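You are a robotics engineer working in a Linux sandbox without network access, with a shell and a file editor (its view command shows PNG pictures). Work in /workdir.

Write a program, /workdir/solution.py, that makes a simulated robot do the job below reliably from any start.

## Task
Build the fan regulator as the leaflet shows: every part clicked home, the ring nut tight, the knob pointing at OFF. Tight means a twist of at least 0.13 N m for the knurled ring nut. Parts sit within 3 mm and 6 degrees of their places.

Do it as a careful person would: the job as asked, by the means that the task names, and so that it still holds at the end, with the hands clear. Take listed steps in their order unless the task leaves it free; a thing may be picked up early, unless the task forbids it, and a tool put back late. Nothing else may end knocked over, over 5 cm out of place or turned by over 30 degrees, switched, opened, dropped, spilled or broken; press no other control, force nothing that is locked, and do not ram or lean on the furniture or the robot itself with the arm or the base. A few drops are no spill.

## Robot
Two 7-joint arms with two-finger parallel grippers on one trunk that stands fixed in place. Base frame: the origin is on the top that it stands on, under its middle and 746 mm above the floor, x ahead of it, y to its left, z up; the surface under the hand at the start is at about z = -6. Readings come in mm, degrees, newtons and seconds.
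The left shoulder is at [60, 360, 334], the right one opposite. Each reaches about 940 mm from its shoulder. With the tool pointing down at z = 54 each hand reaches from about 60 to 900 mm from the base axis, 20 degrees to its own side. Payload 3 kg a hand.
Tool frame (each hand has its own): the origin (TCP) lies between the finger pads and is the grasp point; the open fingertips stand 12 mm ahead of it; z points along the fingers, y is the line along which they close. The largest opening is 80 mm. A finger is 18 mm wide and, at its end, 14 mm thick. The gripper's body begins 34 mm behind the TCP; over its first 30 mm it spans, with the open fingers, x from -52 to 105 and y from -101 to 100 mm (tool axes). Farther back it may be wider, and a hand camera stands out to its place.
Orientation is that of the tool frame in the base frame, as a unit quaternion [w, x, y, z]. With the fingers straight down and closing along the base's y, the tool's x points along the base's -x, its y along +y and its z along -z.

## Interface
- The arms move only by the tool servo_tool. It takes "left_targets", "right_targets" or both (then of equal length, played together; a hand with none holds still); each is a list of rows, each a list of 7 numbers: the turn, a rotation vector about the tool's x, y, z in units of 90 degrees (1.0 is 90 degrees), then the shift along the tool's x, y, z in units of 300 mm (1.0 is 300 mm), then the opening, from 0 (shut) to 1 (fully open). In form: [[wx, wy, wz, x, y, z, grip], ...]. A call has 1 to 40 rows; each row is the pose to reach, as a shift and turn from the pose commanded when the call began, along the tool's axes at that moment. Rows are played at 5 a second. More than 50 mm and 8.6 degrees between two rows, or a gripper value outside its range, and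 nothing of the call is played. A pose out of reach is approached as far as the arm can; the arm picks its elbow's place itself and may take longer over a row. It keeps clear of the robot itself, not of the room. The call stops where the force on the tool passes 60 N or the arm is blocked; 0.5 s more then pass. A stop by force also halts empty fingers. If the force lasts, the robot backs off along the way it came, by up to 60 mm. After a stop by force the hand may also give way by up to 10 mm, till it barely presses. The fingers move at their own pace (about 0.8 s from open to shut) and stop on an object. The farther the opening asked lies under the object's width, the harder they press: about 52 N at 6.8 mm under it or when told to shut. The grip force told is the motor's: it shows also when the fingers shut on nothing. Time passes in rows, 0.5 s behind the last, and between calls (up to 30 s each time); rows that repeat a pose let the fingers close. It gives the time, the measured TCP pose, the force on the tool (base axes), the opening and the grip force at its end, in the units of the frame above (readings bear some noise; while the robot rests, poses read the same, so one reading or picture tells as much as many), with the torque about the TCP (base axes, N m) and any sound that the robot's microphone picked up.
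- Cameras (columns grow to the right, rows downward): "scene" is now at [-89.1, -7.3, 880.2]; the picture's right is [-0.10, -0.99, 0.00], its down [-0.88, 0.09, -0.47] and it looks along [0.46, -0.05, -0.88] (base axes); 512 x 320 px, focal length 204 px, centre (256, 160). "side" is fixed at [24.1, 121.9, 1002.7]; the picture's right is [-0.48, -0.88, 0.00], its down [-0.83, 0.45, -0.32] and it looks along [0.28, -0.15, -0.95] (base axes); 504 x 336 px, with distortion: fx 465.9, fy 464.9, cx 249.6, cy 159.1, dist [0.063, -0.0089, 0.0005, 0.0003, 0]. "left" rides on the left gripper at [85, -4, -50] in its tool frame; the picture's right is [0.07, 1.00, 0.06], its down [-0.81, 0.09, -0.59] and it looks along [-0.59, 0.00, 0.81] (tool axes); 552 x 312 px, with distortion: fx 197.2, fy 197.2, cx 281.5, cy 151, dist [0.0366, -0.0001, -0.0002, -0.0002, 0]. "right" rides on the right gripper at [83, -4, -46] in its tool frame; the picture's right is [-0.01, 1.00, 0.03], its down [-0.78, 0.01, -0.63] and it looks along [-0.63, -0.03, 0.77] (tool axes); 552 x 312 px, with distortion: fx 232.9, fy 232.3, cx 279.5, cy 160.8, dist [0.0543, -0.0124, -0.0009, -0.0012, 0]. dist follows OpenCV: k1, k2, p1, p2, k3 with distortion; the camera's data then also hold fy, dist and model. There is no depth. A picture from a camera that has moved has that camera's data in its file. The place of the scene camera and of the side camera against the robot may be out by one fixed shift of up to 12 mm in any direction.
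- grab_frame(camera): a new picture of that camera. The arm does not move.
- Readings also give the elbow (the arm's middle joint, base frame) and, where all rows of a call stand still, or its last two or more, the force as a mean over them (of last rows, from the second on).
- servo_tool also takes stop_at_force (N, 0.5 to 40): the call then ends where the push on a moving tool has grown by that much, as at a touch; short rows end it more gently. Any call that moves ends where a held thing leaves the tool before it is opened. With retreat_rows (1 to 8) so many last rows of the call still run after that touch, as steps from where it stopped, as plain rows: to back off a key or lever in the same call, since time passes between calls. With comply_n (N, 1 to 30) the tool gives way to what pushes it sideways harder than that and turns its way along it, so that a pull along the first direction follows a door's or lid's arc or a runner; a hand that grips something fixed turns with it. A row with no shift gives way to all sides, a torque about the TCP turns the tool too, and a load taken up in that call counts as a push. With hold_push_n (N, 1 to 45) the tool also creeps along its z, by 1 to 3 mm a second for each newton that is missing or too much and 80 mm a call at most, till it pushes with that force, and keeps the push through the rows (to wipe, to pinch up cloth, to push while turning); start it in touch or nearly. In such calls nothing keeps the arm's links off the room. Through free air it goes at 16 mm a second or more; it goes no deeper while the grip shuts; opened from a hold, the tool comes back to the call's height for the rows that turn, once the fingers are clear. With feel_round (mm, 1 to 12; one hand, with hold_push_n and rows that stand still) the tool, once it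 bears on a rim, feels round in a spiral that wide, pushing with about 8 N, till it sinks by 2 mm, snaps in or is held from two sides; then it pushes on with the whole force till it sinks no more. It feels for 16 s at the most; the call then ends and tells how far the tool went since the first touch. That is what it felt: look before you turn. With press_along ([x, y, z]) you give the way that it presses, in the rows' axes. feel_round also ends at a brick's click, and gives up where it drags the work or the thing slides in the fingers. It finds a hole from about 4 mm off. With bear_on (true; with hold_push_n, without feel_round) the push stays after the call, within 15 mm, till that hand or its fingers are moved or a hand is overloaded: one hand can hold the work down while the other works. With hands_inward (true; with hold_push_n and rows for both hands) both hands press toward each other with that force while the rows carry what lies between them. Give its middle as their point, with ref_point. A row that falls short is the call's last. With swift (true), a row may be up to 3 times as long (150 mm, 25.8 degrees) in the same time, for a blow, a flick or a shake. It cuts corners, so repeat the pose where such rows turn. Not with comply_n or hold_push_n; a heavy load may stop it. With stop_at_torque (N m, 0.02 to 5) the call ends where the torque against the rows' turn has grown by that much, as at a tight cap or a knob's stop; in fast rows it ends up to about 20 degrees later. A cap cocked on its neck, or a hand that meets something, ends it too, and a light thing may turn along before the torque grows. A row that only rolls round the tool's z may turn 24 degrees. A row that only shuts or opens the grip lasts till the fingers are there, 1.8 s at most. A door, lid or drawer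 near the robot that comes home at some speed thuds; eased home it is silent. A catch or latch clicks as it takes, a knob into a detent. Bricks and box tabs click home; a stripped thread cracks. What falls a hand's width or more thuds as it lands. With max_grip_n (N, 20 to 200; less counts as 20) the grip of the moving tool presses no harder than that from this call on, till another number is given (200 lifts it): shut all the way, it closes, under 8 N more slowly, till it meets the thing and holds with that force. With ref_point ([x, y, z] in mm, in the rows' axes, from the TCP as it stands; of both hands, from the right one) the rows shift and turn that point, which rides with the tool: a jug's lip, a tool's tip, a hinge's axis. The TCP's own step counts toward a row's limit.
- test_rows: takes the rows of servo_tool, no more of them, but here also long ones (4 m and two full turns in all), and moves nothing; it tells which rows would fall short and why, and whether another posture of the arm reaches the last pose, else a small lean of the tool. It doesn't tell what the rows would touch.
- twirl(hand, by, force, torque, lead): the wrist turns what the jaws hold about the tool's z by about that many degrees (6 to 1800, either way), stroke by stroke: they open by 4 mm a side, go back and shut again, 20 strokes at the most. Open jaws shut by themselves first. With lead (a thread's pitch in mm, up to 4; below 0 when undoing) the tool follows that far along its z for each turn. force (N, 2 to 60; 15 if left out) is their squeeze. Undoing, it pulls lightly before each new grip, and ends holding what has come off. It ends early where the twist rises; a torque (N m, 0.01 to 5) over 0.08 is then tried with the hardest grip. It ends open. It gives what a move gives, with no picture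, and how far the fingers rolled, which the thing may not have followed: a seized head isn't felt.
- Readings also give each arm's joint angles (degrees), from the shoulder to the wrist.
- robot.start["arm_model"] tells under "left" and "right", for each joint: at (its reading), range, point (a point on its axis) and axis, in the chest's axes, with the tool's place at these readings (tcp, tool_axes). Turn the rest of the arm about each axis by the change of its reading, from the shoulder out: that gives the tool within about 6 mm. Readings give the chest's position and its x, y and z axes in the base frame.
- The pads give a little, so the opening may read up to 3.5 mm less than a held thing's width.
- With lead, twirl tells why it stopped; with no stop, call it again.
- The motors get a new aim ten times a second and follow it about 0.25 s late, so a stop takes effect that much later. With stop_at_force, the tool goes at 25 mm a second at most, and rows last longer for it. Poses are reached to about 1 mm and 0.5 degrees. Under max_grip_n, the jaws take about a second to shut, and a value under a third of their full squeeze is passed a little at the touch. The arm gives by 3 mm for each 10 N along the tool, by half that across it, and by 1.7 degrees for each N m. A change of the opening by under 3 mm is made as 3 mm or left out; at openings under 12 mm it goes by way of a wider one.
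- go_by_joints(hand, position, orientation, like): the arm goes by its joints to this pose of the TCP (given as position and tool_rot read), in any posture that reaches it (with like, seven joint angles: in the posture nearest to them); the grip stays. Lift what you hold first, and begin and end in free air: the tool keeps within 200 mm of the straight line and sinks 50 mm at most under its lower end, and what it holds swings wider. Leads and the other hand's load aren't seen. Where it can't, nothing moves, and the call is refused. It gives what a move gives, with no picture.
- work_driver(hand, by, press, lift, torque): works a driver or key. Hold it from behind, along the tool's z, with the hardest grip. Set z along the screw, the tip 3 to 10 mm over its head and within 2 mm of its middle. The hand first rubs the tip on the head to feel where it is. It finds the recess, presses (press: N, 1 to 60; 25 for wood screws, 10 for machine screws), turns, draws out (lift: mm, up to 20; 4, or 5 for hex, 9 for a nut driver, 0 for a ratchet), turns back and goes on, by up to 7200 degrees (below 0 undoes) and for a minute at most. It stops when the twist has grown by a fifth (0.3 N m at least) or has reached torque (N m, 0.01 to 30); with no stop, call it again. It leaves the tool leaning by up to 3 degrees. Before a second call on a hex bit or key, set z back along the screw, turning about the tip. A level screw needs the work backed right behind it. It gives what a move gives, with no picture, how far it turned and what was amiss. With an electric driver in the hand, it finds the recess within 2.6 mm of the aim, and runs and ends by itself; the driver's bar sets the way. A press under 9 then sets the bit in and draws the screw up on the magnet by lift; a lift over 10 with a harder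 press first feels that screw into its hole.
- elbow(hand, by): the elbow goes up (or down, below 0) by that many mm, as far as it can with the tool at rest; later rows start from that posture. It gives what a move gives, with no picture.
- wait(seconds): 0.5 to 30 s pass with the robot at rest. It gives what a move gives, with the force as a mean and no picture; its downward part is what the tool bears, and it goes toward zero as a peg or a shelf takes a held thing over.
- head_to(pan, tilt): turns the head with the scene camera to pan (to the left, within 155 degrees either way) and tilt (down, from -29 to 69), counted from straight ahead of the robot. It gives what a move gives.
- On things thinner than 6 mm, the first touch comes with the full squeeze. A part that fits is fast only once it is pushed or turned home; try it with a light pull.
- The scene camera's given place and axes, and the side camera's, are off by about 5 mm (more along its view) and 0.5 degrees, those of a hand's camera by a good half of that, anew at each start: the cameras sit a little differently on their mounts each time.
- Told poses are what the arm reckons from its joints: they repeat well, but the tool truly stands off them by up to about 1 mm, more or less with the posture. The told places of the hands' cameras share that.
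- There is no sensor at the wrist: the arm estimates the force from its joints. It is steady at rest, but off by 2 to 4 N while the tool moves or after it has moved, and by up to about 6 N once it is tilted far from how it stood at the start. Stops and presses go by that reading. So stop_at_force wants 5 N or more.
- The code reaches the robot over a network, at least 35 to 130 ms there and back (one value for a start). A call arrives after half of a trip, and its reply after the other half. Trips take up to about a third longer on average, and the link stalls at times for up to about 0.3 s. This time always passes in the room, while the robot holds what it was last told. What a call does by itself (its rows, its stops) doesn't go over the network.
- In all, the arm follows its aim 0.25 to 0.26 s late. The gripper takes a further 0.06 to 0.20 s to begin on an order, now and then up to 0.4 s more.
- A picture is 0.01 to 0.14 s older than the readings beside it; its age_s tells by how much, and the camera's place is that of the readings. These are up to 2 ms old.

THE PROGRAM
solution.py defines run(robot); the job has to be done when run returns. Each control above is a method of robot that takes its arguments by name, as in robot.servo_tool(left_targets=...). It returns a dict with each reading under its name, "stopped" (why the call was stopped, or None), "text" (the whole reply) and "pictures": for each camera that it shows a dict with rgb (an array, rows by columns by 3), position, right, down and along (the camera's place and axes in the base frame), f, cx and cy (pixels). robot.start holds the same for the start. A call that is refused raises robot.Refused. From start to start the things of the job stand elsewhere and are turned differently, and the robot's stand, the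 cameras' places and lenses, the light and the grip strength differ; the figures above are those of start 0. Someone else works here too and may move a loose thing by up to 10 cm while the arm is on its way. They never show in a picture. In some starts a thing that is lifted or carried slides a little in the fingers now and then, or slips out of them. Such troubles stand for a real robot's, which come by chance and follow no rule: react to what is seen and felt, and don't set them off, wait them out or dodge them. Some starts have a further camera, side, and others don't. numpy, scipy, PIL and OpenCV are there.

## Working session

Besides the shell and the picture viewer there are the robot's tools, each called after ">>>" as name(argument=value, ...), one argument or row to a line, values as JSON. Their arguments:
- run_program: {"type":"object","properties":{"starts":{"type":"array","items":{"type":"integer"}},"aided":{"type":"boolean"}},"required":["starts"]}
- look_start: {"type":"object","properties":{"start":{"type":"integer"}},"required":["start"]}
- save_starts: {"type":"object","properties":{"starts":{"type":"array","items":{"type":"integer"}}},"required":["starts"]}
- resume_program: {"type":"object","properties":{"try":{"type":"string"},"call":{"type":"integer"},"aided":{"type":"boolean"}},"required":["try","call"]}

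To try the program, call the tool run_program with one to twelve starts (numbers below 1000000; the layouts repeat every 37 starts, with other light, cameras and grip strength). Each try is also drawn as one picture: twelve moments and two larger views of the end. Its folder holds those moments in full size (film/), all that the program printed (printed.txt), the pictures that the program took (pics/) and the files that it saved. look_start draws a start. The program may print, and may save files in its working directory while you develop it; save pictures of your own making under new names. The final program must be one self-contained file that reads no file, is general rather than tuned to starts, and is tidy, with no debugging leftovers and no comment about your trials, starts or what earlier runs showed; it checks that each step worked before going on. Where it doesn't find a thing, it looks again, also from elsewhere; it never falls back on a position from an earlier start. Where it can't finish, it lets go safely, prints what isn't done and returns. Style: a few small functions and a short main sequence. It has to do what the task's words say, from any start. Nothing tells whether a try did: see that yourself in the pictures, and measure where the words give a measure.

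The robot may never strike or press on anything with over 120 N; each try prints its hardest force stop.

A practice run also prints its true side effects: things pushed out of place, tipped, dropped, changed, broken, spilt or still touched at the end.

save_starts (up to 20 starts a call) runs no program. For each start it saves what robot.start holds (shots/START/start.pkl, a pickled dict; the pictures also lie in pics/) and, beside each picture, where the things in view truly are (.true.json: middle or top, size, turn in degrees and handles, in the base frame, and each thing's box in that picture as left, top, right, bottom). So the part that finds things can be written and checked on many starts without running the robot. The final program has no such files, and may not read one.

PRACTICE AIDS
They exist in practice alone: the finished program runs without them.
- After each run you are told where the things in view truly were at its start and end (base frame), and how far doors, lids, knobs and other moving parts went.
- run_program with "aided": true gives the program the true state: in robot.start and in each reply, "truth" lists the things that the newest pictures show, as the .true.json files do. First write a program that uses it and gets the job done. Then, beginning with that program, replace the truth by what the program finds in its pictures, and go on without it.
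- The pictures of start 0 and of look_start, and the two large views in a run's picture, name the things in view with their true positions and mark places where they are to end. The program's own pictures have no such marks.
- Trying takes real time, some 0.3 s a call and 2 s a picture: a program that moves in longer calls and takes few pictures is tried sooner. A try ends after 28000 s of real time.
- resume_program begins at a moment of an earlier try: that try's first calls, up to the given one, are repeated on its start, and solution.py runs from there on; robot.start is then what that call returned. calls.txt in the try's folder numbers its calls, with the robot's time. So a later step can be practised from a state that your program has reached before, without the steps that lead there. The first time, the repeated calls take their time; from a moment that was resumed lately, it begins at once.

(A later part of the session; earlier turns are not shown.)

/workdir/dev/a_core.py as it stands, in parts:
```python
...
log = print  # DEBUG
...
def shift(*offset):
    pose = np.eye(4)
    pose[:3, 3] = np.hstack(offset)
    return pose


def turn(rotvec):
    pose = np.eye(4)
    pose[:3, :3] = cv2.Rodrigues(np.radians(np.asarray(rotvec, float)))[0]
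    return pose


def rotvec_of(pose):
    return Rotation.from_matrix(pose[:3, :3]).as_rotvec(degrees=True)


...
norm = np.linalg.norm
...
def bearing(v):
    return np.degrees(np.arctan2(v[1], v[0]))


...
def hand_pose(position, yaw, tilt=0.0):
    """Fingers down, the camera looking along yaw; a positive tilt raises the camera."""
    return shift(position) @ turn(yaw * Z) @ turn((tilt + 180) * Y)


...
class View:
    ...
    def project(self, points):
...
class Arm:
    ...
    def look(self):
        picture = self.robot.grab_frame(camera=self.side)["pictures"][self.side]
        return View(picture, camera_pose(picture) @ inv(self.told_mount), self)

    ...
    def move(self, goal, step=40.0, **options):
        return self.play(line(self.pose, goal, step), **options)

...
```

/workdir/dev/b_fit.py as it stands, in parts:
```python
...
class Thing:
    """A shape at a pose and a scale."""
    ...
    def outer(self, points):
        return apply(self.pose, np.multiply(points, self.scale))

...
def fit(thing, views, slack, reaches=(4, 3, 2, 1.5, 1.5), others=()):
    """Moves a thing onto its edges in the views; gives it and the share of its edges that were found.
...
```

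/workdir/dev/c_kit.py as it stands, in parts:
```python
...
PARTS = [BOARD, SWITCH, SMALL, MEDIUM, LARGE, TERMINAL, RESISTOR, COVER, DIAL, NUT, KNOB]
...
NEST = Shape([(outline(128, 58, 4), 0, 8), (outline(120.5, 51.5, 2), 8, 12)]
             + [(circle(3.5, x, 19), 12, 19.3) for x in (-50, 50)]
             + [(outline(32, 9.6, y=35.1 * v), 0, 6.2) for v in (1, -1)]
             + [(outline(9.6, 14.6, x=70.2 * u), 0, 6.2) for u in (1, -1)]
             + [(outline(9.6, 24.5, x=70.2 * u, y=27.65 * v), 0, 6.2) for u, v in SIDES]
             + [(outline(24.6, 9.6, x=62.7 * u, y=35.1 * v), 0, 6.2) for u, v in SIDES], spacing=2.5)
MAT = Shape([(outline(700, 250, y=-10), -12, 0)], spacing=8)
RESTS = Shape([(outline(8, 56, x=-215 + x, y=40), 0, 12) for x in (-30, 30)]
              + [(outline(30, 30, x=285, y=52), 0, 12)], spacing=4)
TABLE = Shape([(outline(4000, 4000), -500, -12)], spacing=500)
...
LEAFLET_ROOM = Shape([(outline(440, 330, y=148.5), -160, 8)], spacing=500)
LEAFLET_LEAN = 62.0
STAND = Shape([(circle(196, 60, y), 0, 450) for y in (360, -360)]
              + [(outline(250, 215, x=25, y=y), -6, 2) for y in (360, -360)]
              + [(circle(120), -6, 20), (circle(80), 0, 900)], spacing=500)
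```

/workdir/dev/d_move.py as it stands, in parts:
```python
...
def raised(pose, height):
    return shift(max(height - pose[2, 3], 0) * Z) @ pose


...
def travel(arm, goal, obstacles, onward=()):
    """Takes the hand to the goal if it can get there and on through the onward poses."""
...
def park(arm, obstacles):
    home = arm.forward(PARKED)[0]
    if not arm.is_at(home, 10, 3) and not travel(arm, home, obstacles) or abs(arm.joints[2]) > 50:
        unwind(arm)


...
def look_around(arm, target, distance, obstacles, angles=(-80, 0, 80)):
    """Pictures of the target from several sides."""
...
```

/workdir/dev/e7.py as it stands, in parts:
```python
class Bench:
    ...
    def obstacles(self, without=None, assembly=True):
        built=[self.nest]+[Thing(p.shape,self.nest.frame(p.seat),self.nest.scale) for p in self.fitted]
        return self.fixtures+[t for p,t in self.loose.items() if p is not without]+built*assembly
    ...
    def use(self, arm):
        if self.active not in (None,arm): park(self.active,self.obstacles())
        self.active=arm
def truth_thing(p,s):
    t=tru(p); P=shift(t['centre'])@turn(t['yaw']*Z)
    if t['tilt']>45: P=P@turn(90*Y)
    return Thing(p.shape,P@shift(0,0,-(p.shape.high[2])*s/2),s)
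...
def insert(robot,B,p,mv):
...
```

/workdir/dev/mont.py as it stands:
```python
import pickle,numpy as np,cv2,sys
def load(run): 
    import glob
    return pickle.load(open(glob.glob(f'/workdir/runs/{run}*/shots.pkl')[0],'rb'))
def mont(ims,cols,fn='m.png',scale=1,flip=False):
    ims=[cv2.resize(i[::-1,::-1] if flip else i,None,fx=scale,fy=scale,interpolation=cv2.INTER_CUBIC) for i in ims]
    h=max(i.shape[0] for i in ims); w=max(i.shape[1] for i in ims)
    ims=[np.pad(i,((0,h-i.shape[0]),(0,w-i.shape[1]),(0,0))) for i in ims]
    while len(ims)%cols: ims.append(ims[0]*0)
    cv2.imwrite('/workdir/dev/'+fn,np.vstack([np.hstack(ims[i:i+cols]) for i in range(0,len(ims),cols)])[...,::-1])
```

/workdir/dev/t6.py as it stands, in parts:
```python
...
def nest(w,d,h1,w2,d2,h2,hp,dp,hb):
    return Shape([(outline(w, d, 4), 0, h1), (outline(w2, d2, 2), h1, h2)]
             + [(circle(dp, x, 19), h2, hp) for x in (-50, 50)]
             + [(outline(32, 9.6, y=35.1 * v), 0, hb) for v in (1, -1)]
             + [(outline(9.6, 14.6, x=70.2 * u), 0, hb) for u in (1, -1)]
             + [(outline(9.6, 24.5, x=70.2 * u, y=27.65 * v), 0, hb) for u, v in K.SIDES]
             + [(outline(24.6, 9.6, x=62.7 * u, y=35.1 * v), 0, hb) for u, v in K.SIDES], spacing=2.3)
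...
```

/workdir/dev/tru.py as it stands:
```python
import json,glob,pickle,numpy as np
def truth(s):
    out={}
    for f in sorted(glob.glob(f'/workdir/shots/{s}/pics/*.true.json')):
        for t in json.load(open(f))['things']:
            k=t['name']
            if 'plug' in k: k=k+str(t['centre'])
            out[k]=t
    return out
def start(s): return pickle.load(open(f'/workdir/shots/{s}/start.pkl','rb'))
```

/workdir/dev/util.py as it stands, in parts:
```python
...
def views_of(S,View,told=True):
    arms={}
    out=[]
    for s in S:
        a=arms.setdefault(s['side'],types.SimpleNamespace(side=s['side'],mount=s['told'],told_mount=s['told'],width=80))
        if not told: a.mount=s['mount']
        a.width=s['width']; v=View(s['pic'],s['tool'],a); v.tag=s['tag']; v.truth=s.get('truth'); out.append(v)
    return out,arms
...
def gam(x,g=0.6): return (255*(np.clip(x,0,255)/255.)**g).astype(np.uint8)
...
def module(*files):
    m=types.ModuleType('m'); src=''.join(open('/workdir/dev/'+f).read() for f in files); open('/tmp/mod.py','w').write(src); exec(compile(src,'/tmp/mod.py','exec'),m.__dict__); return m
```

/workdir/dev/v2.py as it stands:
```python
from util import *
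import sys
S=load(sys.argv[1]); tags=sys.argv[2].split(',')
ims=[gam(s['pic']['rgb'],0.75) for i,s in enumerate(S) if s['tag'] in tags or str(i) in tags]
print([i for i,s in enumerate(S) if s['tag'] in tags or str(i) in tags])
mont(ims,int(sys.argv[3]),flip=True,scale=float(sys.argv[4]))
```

View /workdir/dev/m.png

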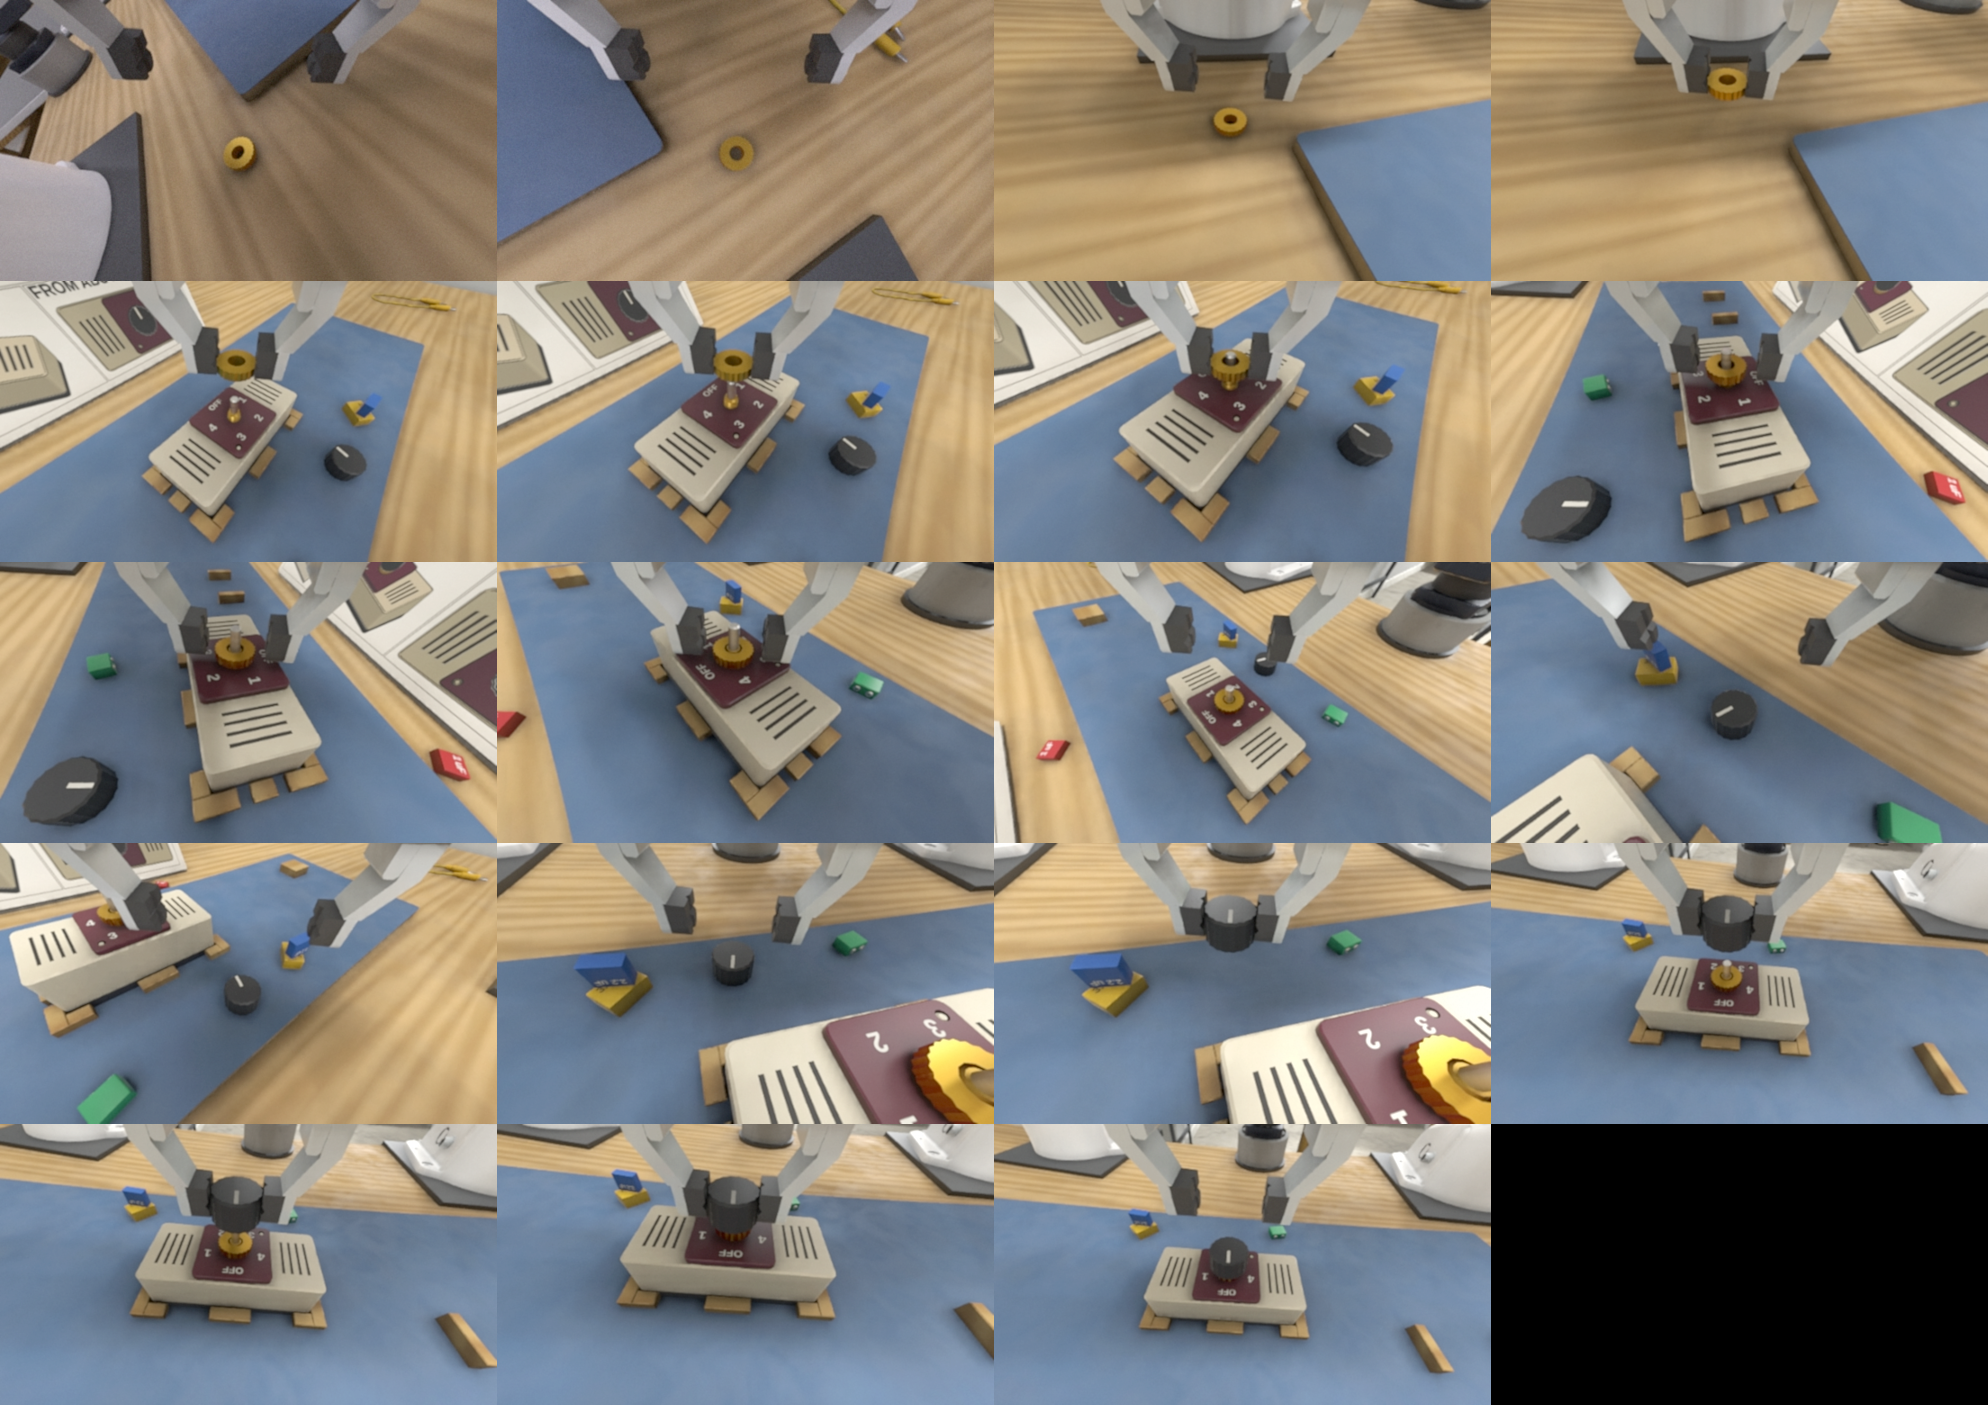

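```bash
cd /workdir/dev; python - <<'E'
from util import *
for r in ('006_start3','006_start7','006_start13','006_start17'):
    S=load(r); print(r,[(i,s['tag'],s['side'][0]) for i,s in enumerate(S)])
E
python v2.py 006_start3 survey 4 0.9
```

```text
006_start3 [(0, 'survey', 'l'), (1, 'survey', 'l'), (2, 'survey', 'l'), (3, 'survey', 'l'), (4, 'survey', 'r'), (5, 'survey', 'r'), (6, 'survey', 'r'), (7, 'survey', 'r'), (8, 'nest', 'l'), (9, 'nest', 'l'), (10, 'nest', 'l'), (11, 'nest', 'l'), (12, 'nest', 'l'), (13, 'nest', 'l'), (14, 'nest', 'l'), (15, 'nest', 'l'), (16, 'circuit board', 'l'), (17, 'circuit board', 'l'), (18, 'circuit board', 'l'), (19, 'medium capacitor', 'l'), (20, 'medium capacitor', 'l'), (21, 'medium capacitor', 'l'), (22, 'dial plate', 'l'), (23, 'dial plate', 'l'), (24, 'dial plate', 'l'), (25, 'ring nut', 'l'), (26, 'ring nut', 'l'), (27, 'knob', 'l'), (28, 'knob', 'l'), (29, 'knob', 'l'), (30, 'nest', 'r'), (31, 'nest', 'r'), (32, 'nest', 'r'), (33, 'nest', 'r'), (34, 'nest', 'r'), (35, 'nest', 'r'), (36, 'nest', 'r'), (37, 'nest', 'r'), (38, 'rotary switch', 'r'), (39, 'rotary switch', 'r'), (40, 'small capacitor', 'r'), (41, 'small capacitor', 'r'), (42, 'small capacitor', 'r'), (43, 'large capacitor', 'r'), (44, 'terminal block', 'r'), (45, 'terminal block', 'r'), (46, 'terminal block', 'r'), (47, 'ceramic resistor', 'r'), (48, 'ceramic resistor', 'r'), (49, 'cover', 'r'), (50, 'cover', 'r'), (51, 'cover', 'r')]
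006_start7 [(0, 'survey', 'l'), (1, 'survey', 'l'), (2, 'survey', 'l'), (3, 'survey', 'l'), (4, 'survey', 'r'), (5, 'survey', 'r'), (6, 'survey', 'r'), (7, 'survey', 'r'), (8, 'nest', 'l'), (9, 'nest', 'l'), (10, 'nest', 'l'), (11, 'nest', 'l'), (12, 'nest', 'l'), (13, 'nest', 'l'), (14, 'nest', 'l'), (15, 'nest', 'l'), (16, 'circuit board', 'l'), (17, 'circuit board', 'l'), (18, 'circuit board', 'l'), (19, 'dial plate', 'l'), (20, 'dial plate', 'l'), (21, 'dial plate', 'l'), (22, 'ring nut', 'l'), (23, 'ring nut', 'l'), (24, 'knob', 'l'), (25, 'knob', 'l'), (26, 'knob', 'l'), (27, 'nest', 'r'), (28, 'nest', 'r'), (29, 'nest', 'r'), (30, 'nest', 'r'), (31, 'nest', 'r'), (32, 'nest', 'r'), (33, 'nest', 'r'), (34, 'nest', 'r'), (35, 'rotary switch', 'r'), (36, 'rotary switch', 'r'), (37, 'rotary switch', 'r'), (38, 'small capacitor', 'r'), (39, 'small capacitor', 'r'), (40, 'small capacitor', 'r'), (41, 'medium capacitor', 'r'), (42, 'medium capacitor', 'r'), (43, 'medium capacitor', 'r'), (44, 'large capacitor', 'r'), (45, 'large capacitor', 'r'), (46, 'large capacitor', 'r'), (47, 'terminal block', 'r'), (48, 'terminal block', 'r'), (49, 'terminal block', 'r'), (50, 'ceramic resistor', 'r'), (51, 'ceramic resistor', 'r'), (52, 'ceramic resistor', 'r'), (53, 'cover', 'r'), (54, 'cover', 'r'), (55, 'cover', 'r')]
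006_start13 [(0, 'survey', 'l'), (1, 'survey', 'l'), (2, 'survey', 'l'), (3, 'survey', 'l'), (4, 'survey', 'r'), (5, 'survey', 'r'), (6, 'survey', 'r'), (7, 'survey', 'r'), (8, 'nest', 'l'), (9, 'nest', 'l'), (10, 'nest', 'l'), (11, 'nest', 'l'), (12, 'nest', 'l'), (13, 'nest', 'l'), (14, 'nest', 'l'), (15, 'nest', 'l'), (16, 'ceramic resistor', 'l'), (17, 'ceramic resistor', 'l'), (18, 'ceramic resistor', 'l'), (19, 'cover', 'l'), (20, 'cover', 'l'), (21, 'cover', 'l'), (22, 'ring nut', 'l'), (23, 'ring nut', 'l'), (24, 'ring nut', 'l'), (25, 'knob', 'l'), (26, 'knob', 'l'), (27, 'knob', 'l'), (28, 'nest', 'r'), (29, 'nest', 'r'), (30, 'nest', 'r'), (31, 'nest', 'r'), (32, 'nest', 'r'), (33, 'nest', 'r'), (34, 'nest', 'r'), (35, 'circuit board', 'r'), (36, 'circuit board', 'r'), (37, 'circuit board', 'r'), (38, 'rotary switch', 'r'), (39, 'rotary switch', 'r'), (40, 'rotary switch', 'r'), (41, 'small capacitor', 'r'), (42, 'small capacitor', 'r'), (43, 'small capacitor', 'r'), (44, 'medium capacitor', 'r'), (45, 'medium capacitor', 'r'), (46, 'medium capacitor', 'r'), (47, 'terminal block', 'r'), (48, 'terminal block', 'r'), (49, 'terminal block', 'r'), (50, 'dial plate', 'r'), (51, 'dial plate', 'r'), (52, 'dial plate', 'r')]
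006_start17 [(0, 'survey', 'l'), (1, 'survey', 'l'), (2, 'survey', 'l'), (3, 'survey', 'l'), (4, 'survey', 'r'), (5, 'survey', 'r'), (6, 'survey', 'r'), (7, 'survey', 'r'), (8, 'nest', 'l'), (9, 'nest', 'l'), (10, 'nest', 'l'), (11, 'nest', 'l'), (12, 'nest', 'l'), (13, 'nest', 'l'), (14, 'nest', 'l'), (15, 'nest', 'l'), (16, 'circuit board', 'l'), (17, 'circuit board', 'l'), (18, 'circuit board', 'l'), (19, 'small capacitor', 'l'), (20, 'small capacitor', 'l'), (21, 'small capacitor', 'l'), (22, 'medium capacitor', 'l'), (23, 'medium capacitor', 'l'), (24, 'medium capacitor', 'l'), (25, 'ceramic resistor', 'l'), (26, 'ceramic resistor', 'l'), (27, 'ceramic resistor', 'l'), (28, 'cover', 'l'), (29, 'cover', 'l'), (30, 'cover', 'l'), (31, 'dial plate', 'l'), (32, 'dial plate', 'l'), (33, 'dial plate', 'l'), (34, 'ring nut', 'l'), (35, 'ring nut', 'l'), (36, 'ring nut', 'l'), (37, 'knob', 'l'), (38, 'knob', 'l'), (39, 'knob', 'l'), (40, 'nest', 'r'), (41, 'nest', 'r'), (42, 'nest', 'r'), (43, 'nest', 'r'), (44, 'nest', 'r'), (45, 'nest', 'r'), (46, 'nest', 'r'), (47, 'rotary switch', 'r'), (48, 'rotary switch', 'r'), (49, 'rotary switch', 'r'), (50, 'terminal block', 'r'), (51, 'terminal block', 'r'), (52, 'terminal block', 'r')]
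[0, 1, 2, 3, 4, 5, 6, 7]
```

View /workdir/dev/m.png

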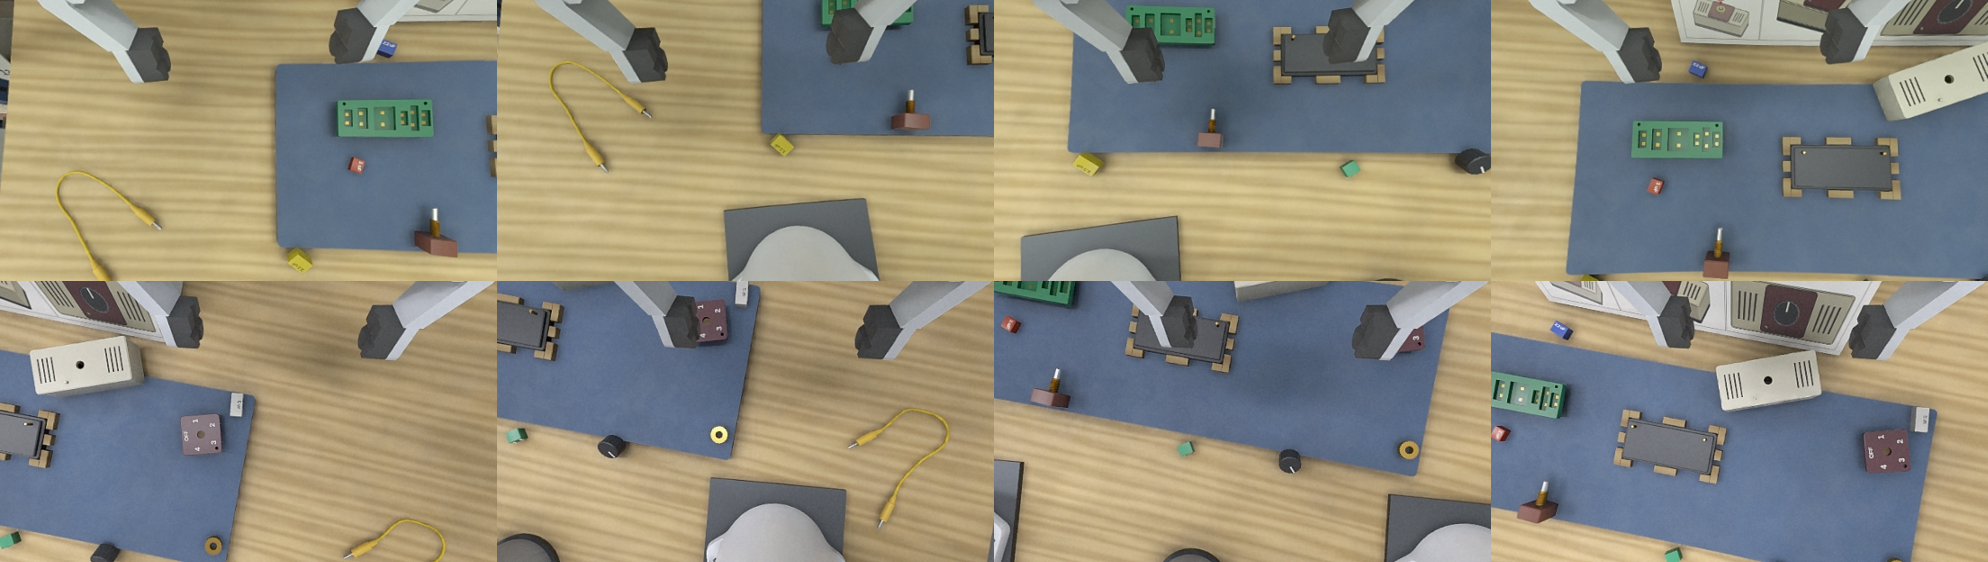

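```bash
cd /workdir/dev; python - <<'E'
from util import *
for r in ('003','004','005','010','012','015'):
    S=load(r); import collections; print(r,dict(collections.Counter(s['tag'] for s in S)))
E
python - <<'E'
from util import *
import tru as TR
M=module('a_core.py','b_fit.py','c_kit.py')
ims=[]
names={'rotary switch':0,'small capacitor':0,'medium capacitor':0,'large capacitor':0,'terminal block':0,'ceramic resistor':0}
for name in names:
  row=[]
  for r in ('006_start3','006_start7','006_start13','006_start17'):
    S=load(r); V,_=views_of(S,M.View); T=TR.truth(int(r.split('start')[1]))
    for v in V:
        if v.tag==name:
            t={x['name']:x for x in v.truth or []}.get(name,T.get(name)); c=np.round(v.project(np.array(t['centre'],float))).astype(int)
            h=40 if name=='rotary switch' else 28
            im=cv2.getRectSubPix(v.rgb.astype(np.uint8),(2*h,2*h),tuple(map(float,c))); row.append(cv2.resize(gam(im,.8),(165,165),interpolation=cv2.INTER_CUBIC))
  ims+=(row+[row[0]*0]*12)[:12]
mont(ims,12,flip=True)
E
```

```text
003 {'leaf': 12, 'base': 2, 'board': 2, 'switch': 2, 'lc': 2, 'res': 2, 'cover': 2, 'dial': 2, 'term': 2, 'nut': 2, 'mc': 2, 'knob': 2}
004 {'hand': 5, 'fing': 4}
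005 {'survey': 8, 'regulator base': 11, 'circuit board': 7, 'ceramic resistor': 4, 'regulator cover': 5, 'dial plate': 3, 'terminal block': 6}
010 {'nest': 7, 'board': 3, 'held': 3, 'after': 3}
012 {'nest': 14, 'circuit board': 8, 'rotary switch': 1}
015 {'nest': 14, 'circuit board': 7, 'rotary switch': 18, 'small capacitor': 2}
```

View /workdir/dev/m.png

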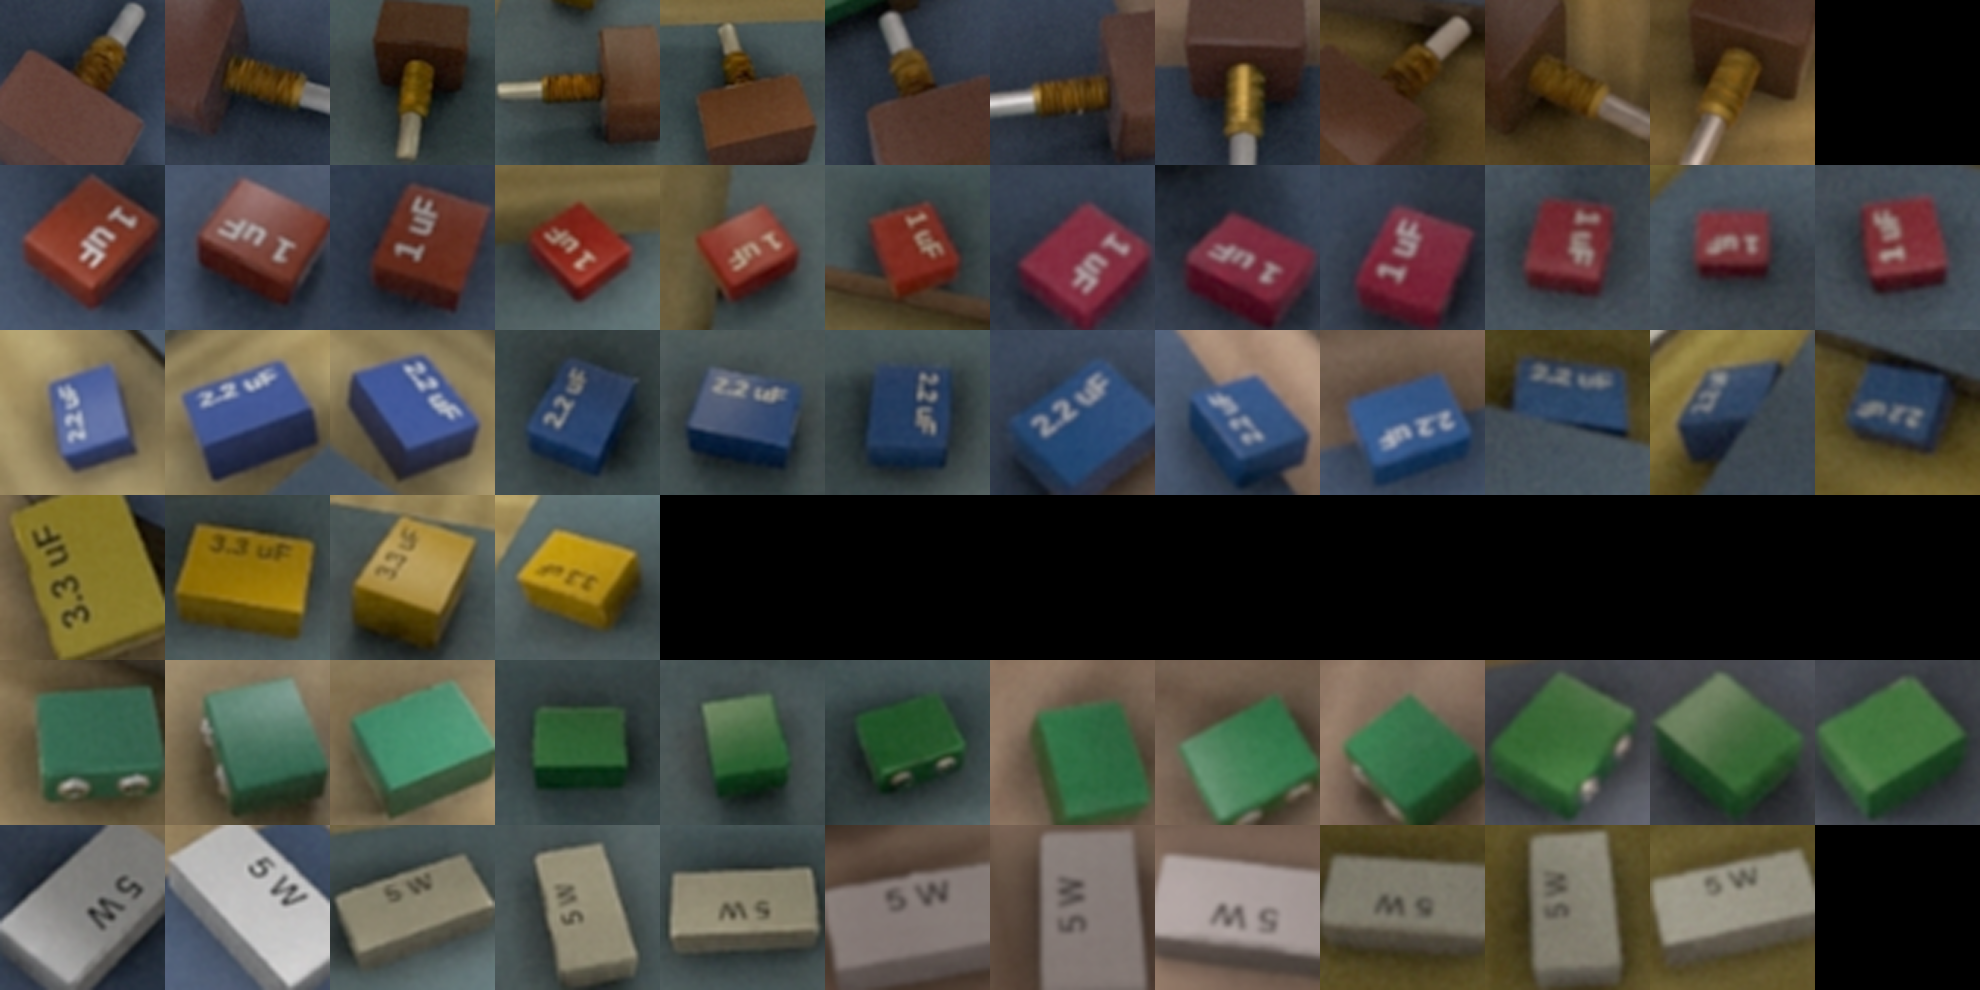

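```bash
cd /workdir/dev; python v2.py 003 leaf 4 0.9; python - <<'E'
import tru as TR
for s in (0,3,7): print(TR.truth(s)['fan regulator leaflet'])
print(TR.truth(0).keys())
E
```

```text
{'name': 'fan regulator leaflet', 'centre': [595.0, 94.0, 126.0], 'size': [420.0, 193.0, 265.0], 'yaw': -84.0, 'tilt': 0, 'foot_top_z': [-6.0, 259.0], 'box': [31, -20, 239, 172]}
{'name': 'fan regulator leaflet', 'centre': [615.0, 12.0, 127.0], 'size': [420.0, 193.0, 265.0], 'yaw': -97.0, 'tilt': 0, 'foot_top_z': [-5.0, 260.0], 'box': [17, 72, 184, 260]}
{'name': 'fan regulator leaflet', 'centre': [610.0, 2.0, 128.0], 'size': [420.0, 193.0, 265.0], 'yaw': -92.0, 'tilt': 0, 'foot_top_z': [-4.0, 261.0], 'box': [-10, 68, 123, 318]}
dict_keys(['dial plate', 'circuit board', 'rotary switch', 'large capacitor', 'medium capacitor', 'small capacitor', 'ceramic resistor', 'terminal block', 'regulator cover', 'knurled ring nut', 'regulator knob', 'fan regulator leaflet', 'yellow link lead', 'regulator base', 'yellow link plug[267.0, -540.0, -2.0]', 'yellow link plug[287.0, -557.0, -2.0]'])Traceback (most recent call last):
  File "/workdir/dev/v2.py", line 4, in <module>
    ims=[gam(s['pic']['rgb'],0.75) for i,s in enumerate(S) if s['tag'] in tags or str(i) in tags]
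             ~^^^^^^^
KeyError: 'pic'
```

View /workdir/dev/m.png

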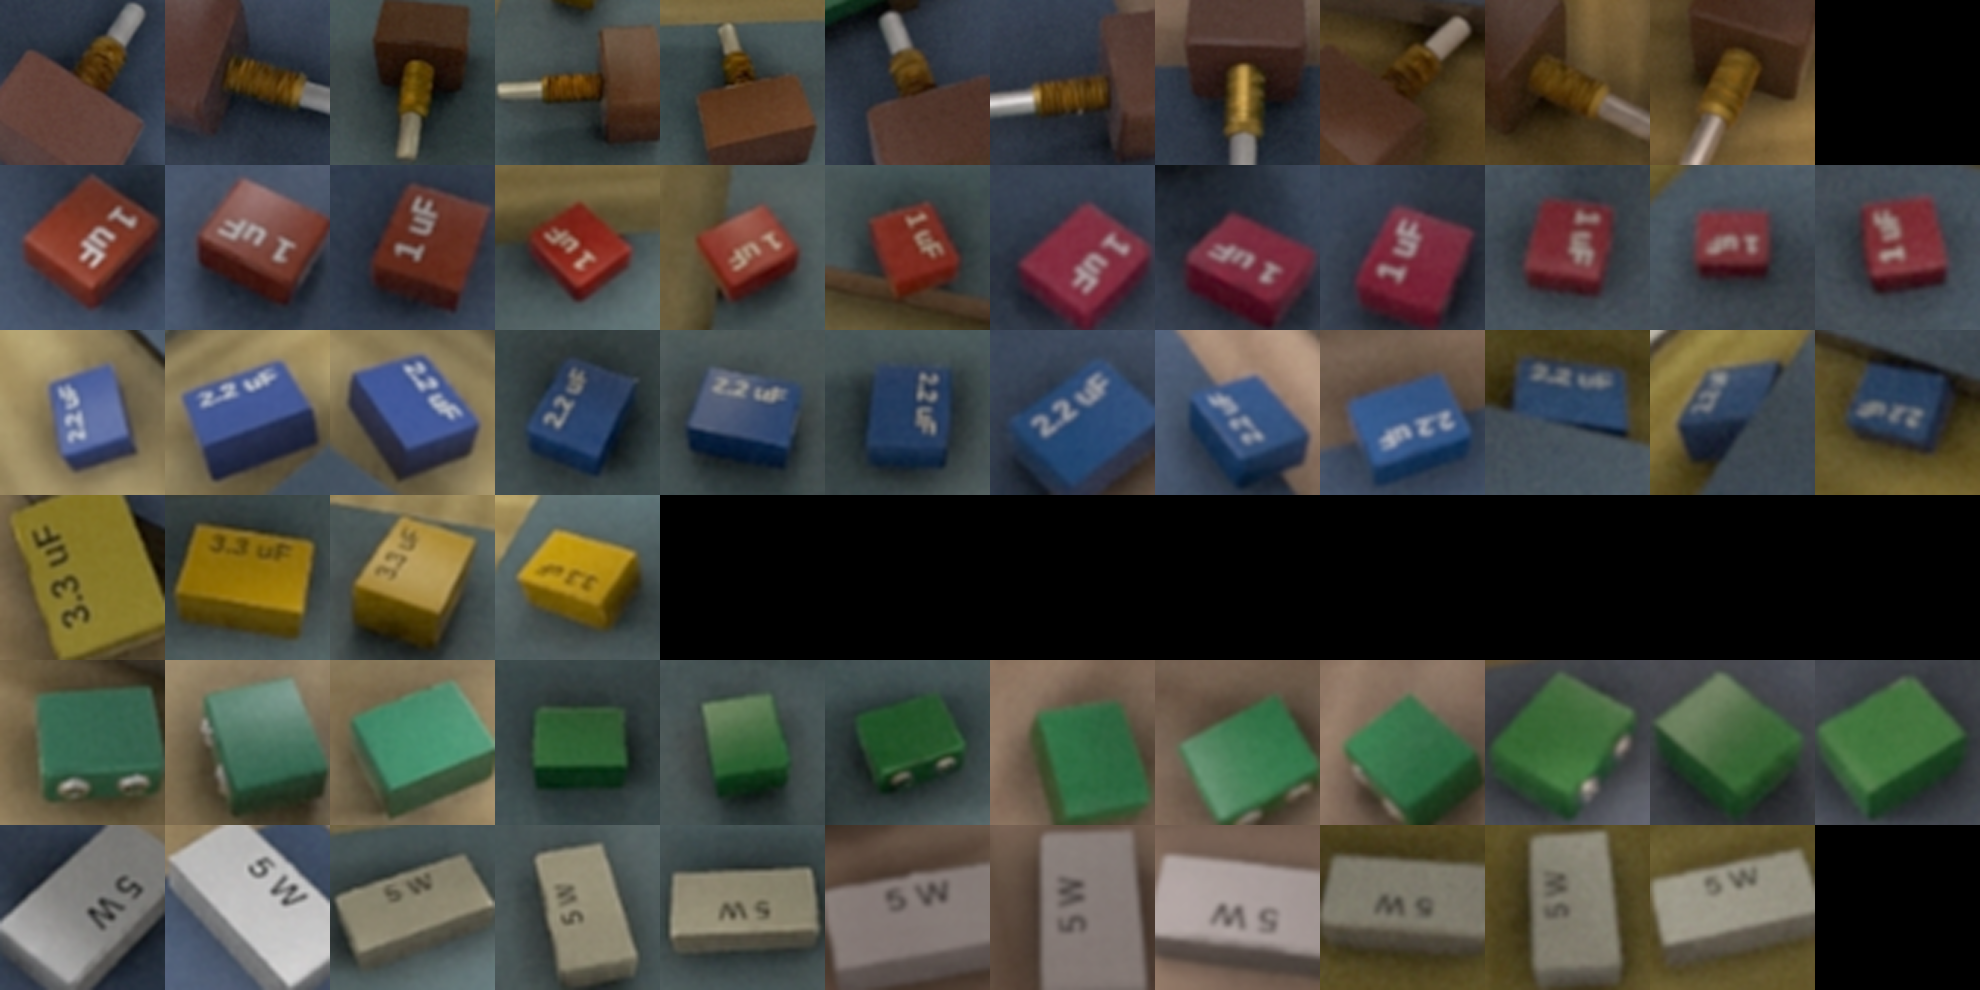

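```bash
cd /workdir/dev; python - <<'E'
import tru as TR, numpy as np
f=np.array([[TR.start(s)['pictures'][k]['f'] for k in ('left','right','scene')] for s in range(40)]); print(f.min(0),f.max(0))
print({TR.start(s)['pictures']['left']['rgb'].shape for s in range(40)})
E
sed -n '1,/^def save/p' e7.py | sed '$d' > e9.py
cat >> e9.py <<'E'
def run2(robot):
    import sys; sys.path.insert(0,'/workdir/dev'); import tru as TR; n=int(os.getcwd().split('start')[-1])
    T=TRUTH; T.update({**TR.truth(n),**T}); B=Bench(robot)
    b=T['regulator base']; s=b['size'][0]/128
    N=shift(*b['centre'][:2],b['foot_top_z'][0])@turn(b['yaw']*Z); l=T['fan regulator leaflet']
    B.nest=Thing(NEST,N,s); B.fixtures=[Thing(x,N,s) for x in (TABLE,MAT,RESTS)]+[Thing(STAND,np.eye(4)),Thing(LEAFLET_ROOM,shift(*l['centre'][:2],l['foot_top_z'][0])@turn(l['yaw']*Z)@shift(0,-96,0)@turn(LEAFLET_LEAN*X))]
    B.loose={p:truth_thing(p,s) for p in PARTS}
    for a in B.arms: a.move(raised(a.pose,350)); park(a,[])
    for a in B.arms[::-1]:
        B.use(a); obs=B.obstacles(); TAG[0]='survey'
        for x,y in ((240,370),(400,370),(400,120),(240,120)):
            P=hand_pose([x,40+y*a.sign,290],0,33)@shift(-a.mount[:3,3])
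            if travel(a,P,[]): a.look()
        TAG[0]='nest'; vs=[]
        for yaw,tilt,at in ((0,0,(-60,0,220)),(60,35,(0,0,75)),(-90,35,(0,0,75))):
            if travel(a,hand_pose(N[:3,3],bearing(N[:3,3]-a.shoulder)+a.sign*yaw,tilt)@shift(-np.array(at)),obs): vs.append(a.look())
        vs+=look_around(a,N[:3,3]+8*Z,135,obs,(-120,-40,40,120))
        a.nest,q=fit(Thing(NEST,N,s),vs,[5,5,5,0,0,2,.03,5,3,5,.4,.4,.4],(16,8,5,3,2,1.5,1.5))
        log(a.side,len(vs),q,a.nest.position,rotvec_of(a.nest.pose),a.nest.scale,s,a.mount[:3,3]-a.told_mount[:3,3])
        if a.sign*(l['centre'][1]+.1)>0:
            TAG[0]='leaf'; L=shift(*l['centre'][:2],0)@turn((l['yaw']+90)*Z)
            for dy,yaw in ((0,0),(a.sign*200,-a.sign*40)):
                if travel(a,L@hand_pose([-270,dy,250],yaw,-15)@shift(-a.mount[:3,3]),obs): a.look()
        for p in PARTS:
            c=truth_thing(p,s).outer(p.middle); TAG[0]=p.name
            near=norm((c-a.shoulder)[:2]); far=norm((c-a.shoulder*[1,-1,1])[:2])
            if (near<far)==(min(near,far)>200):
                vs=look_around(a,c,115 if p.size[0]<40 else 140,obs,(-70,0,70)); log(p.name,len(vs))
    park(B.active,B.obstacles())
E
./mk.sh a_core.py b_fit.py c_kit.py d_move.py f_plan.py dbg.py e9.py; python smoke.py 22 20
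```

```text
[186.8 178.3 191.5] [241.2 239.5 266.1]
{(312, 552, 3)}
right 7 0.9 [363. -40.  10.] [  0.   0. -89.] 0.9765625 0.9765625 [0. 0. 0.]
small capacitor 3
large capacitor 3
terminal block 3
ceramic resistor 3
cover 3
dial plate 3
ring nut 3
knob 3
left 7 0.9 [363. -40.  10.] [  0.   0. -89.] 0.9765625 0.9765625 [0. 0. 0.]
circuit board 3
rotary switch 3
medium capacitor 3
real 4 cpu 5 pics 57
```

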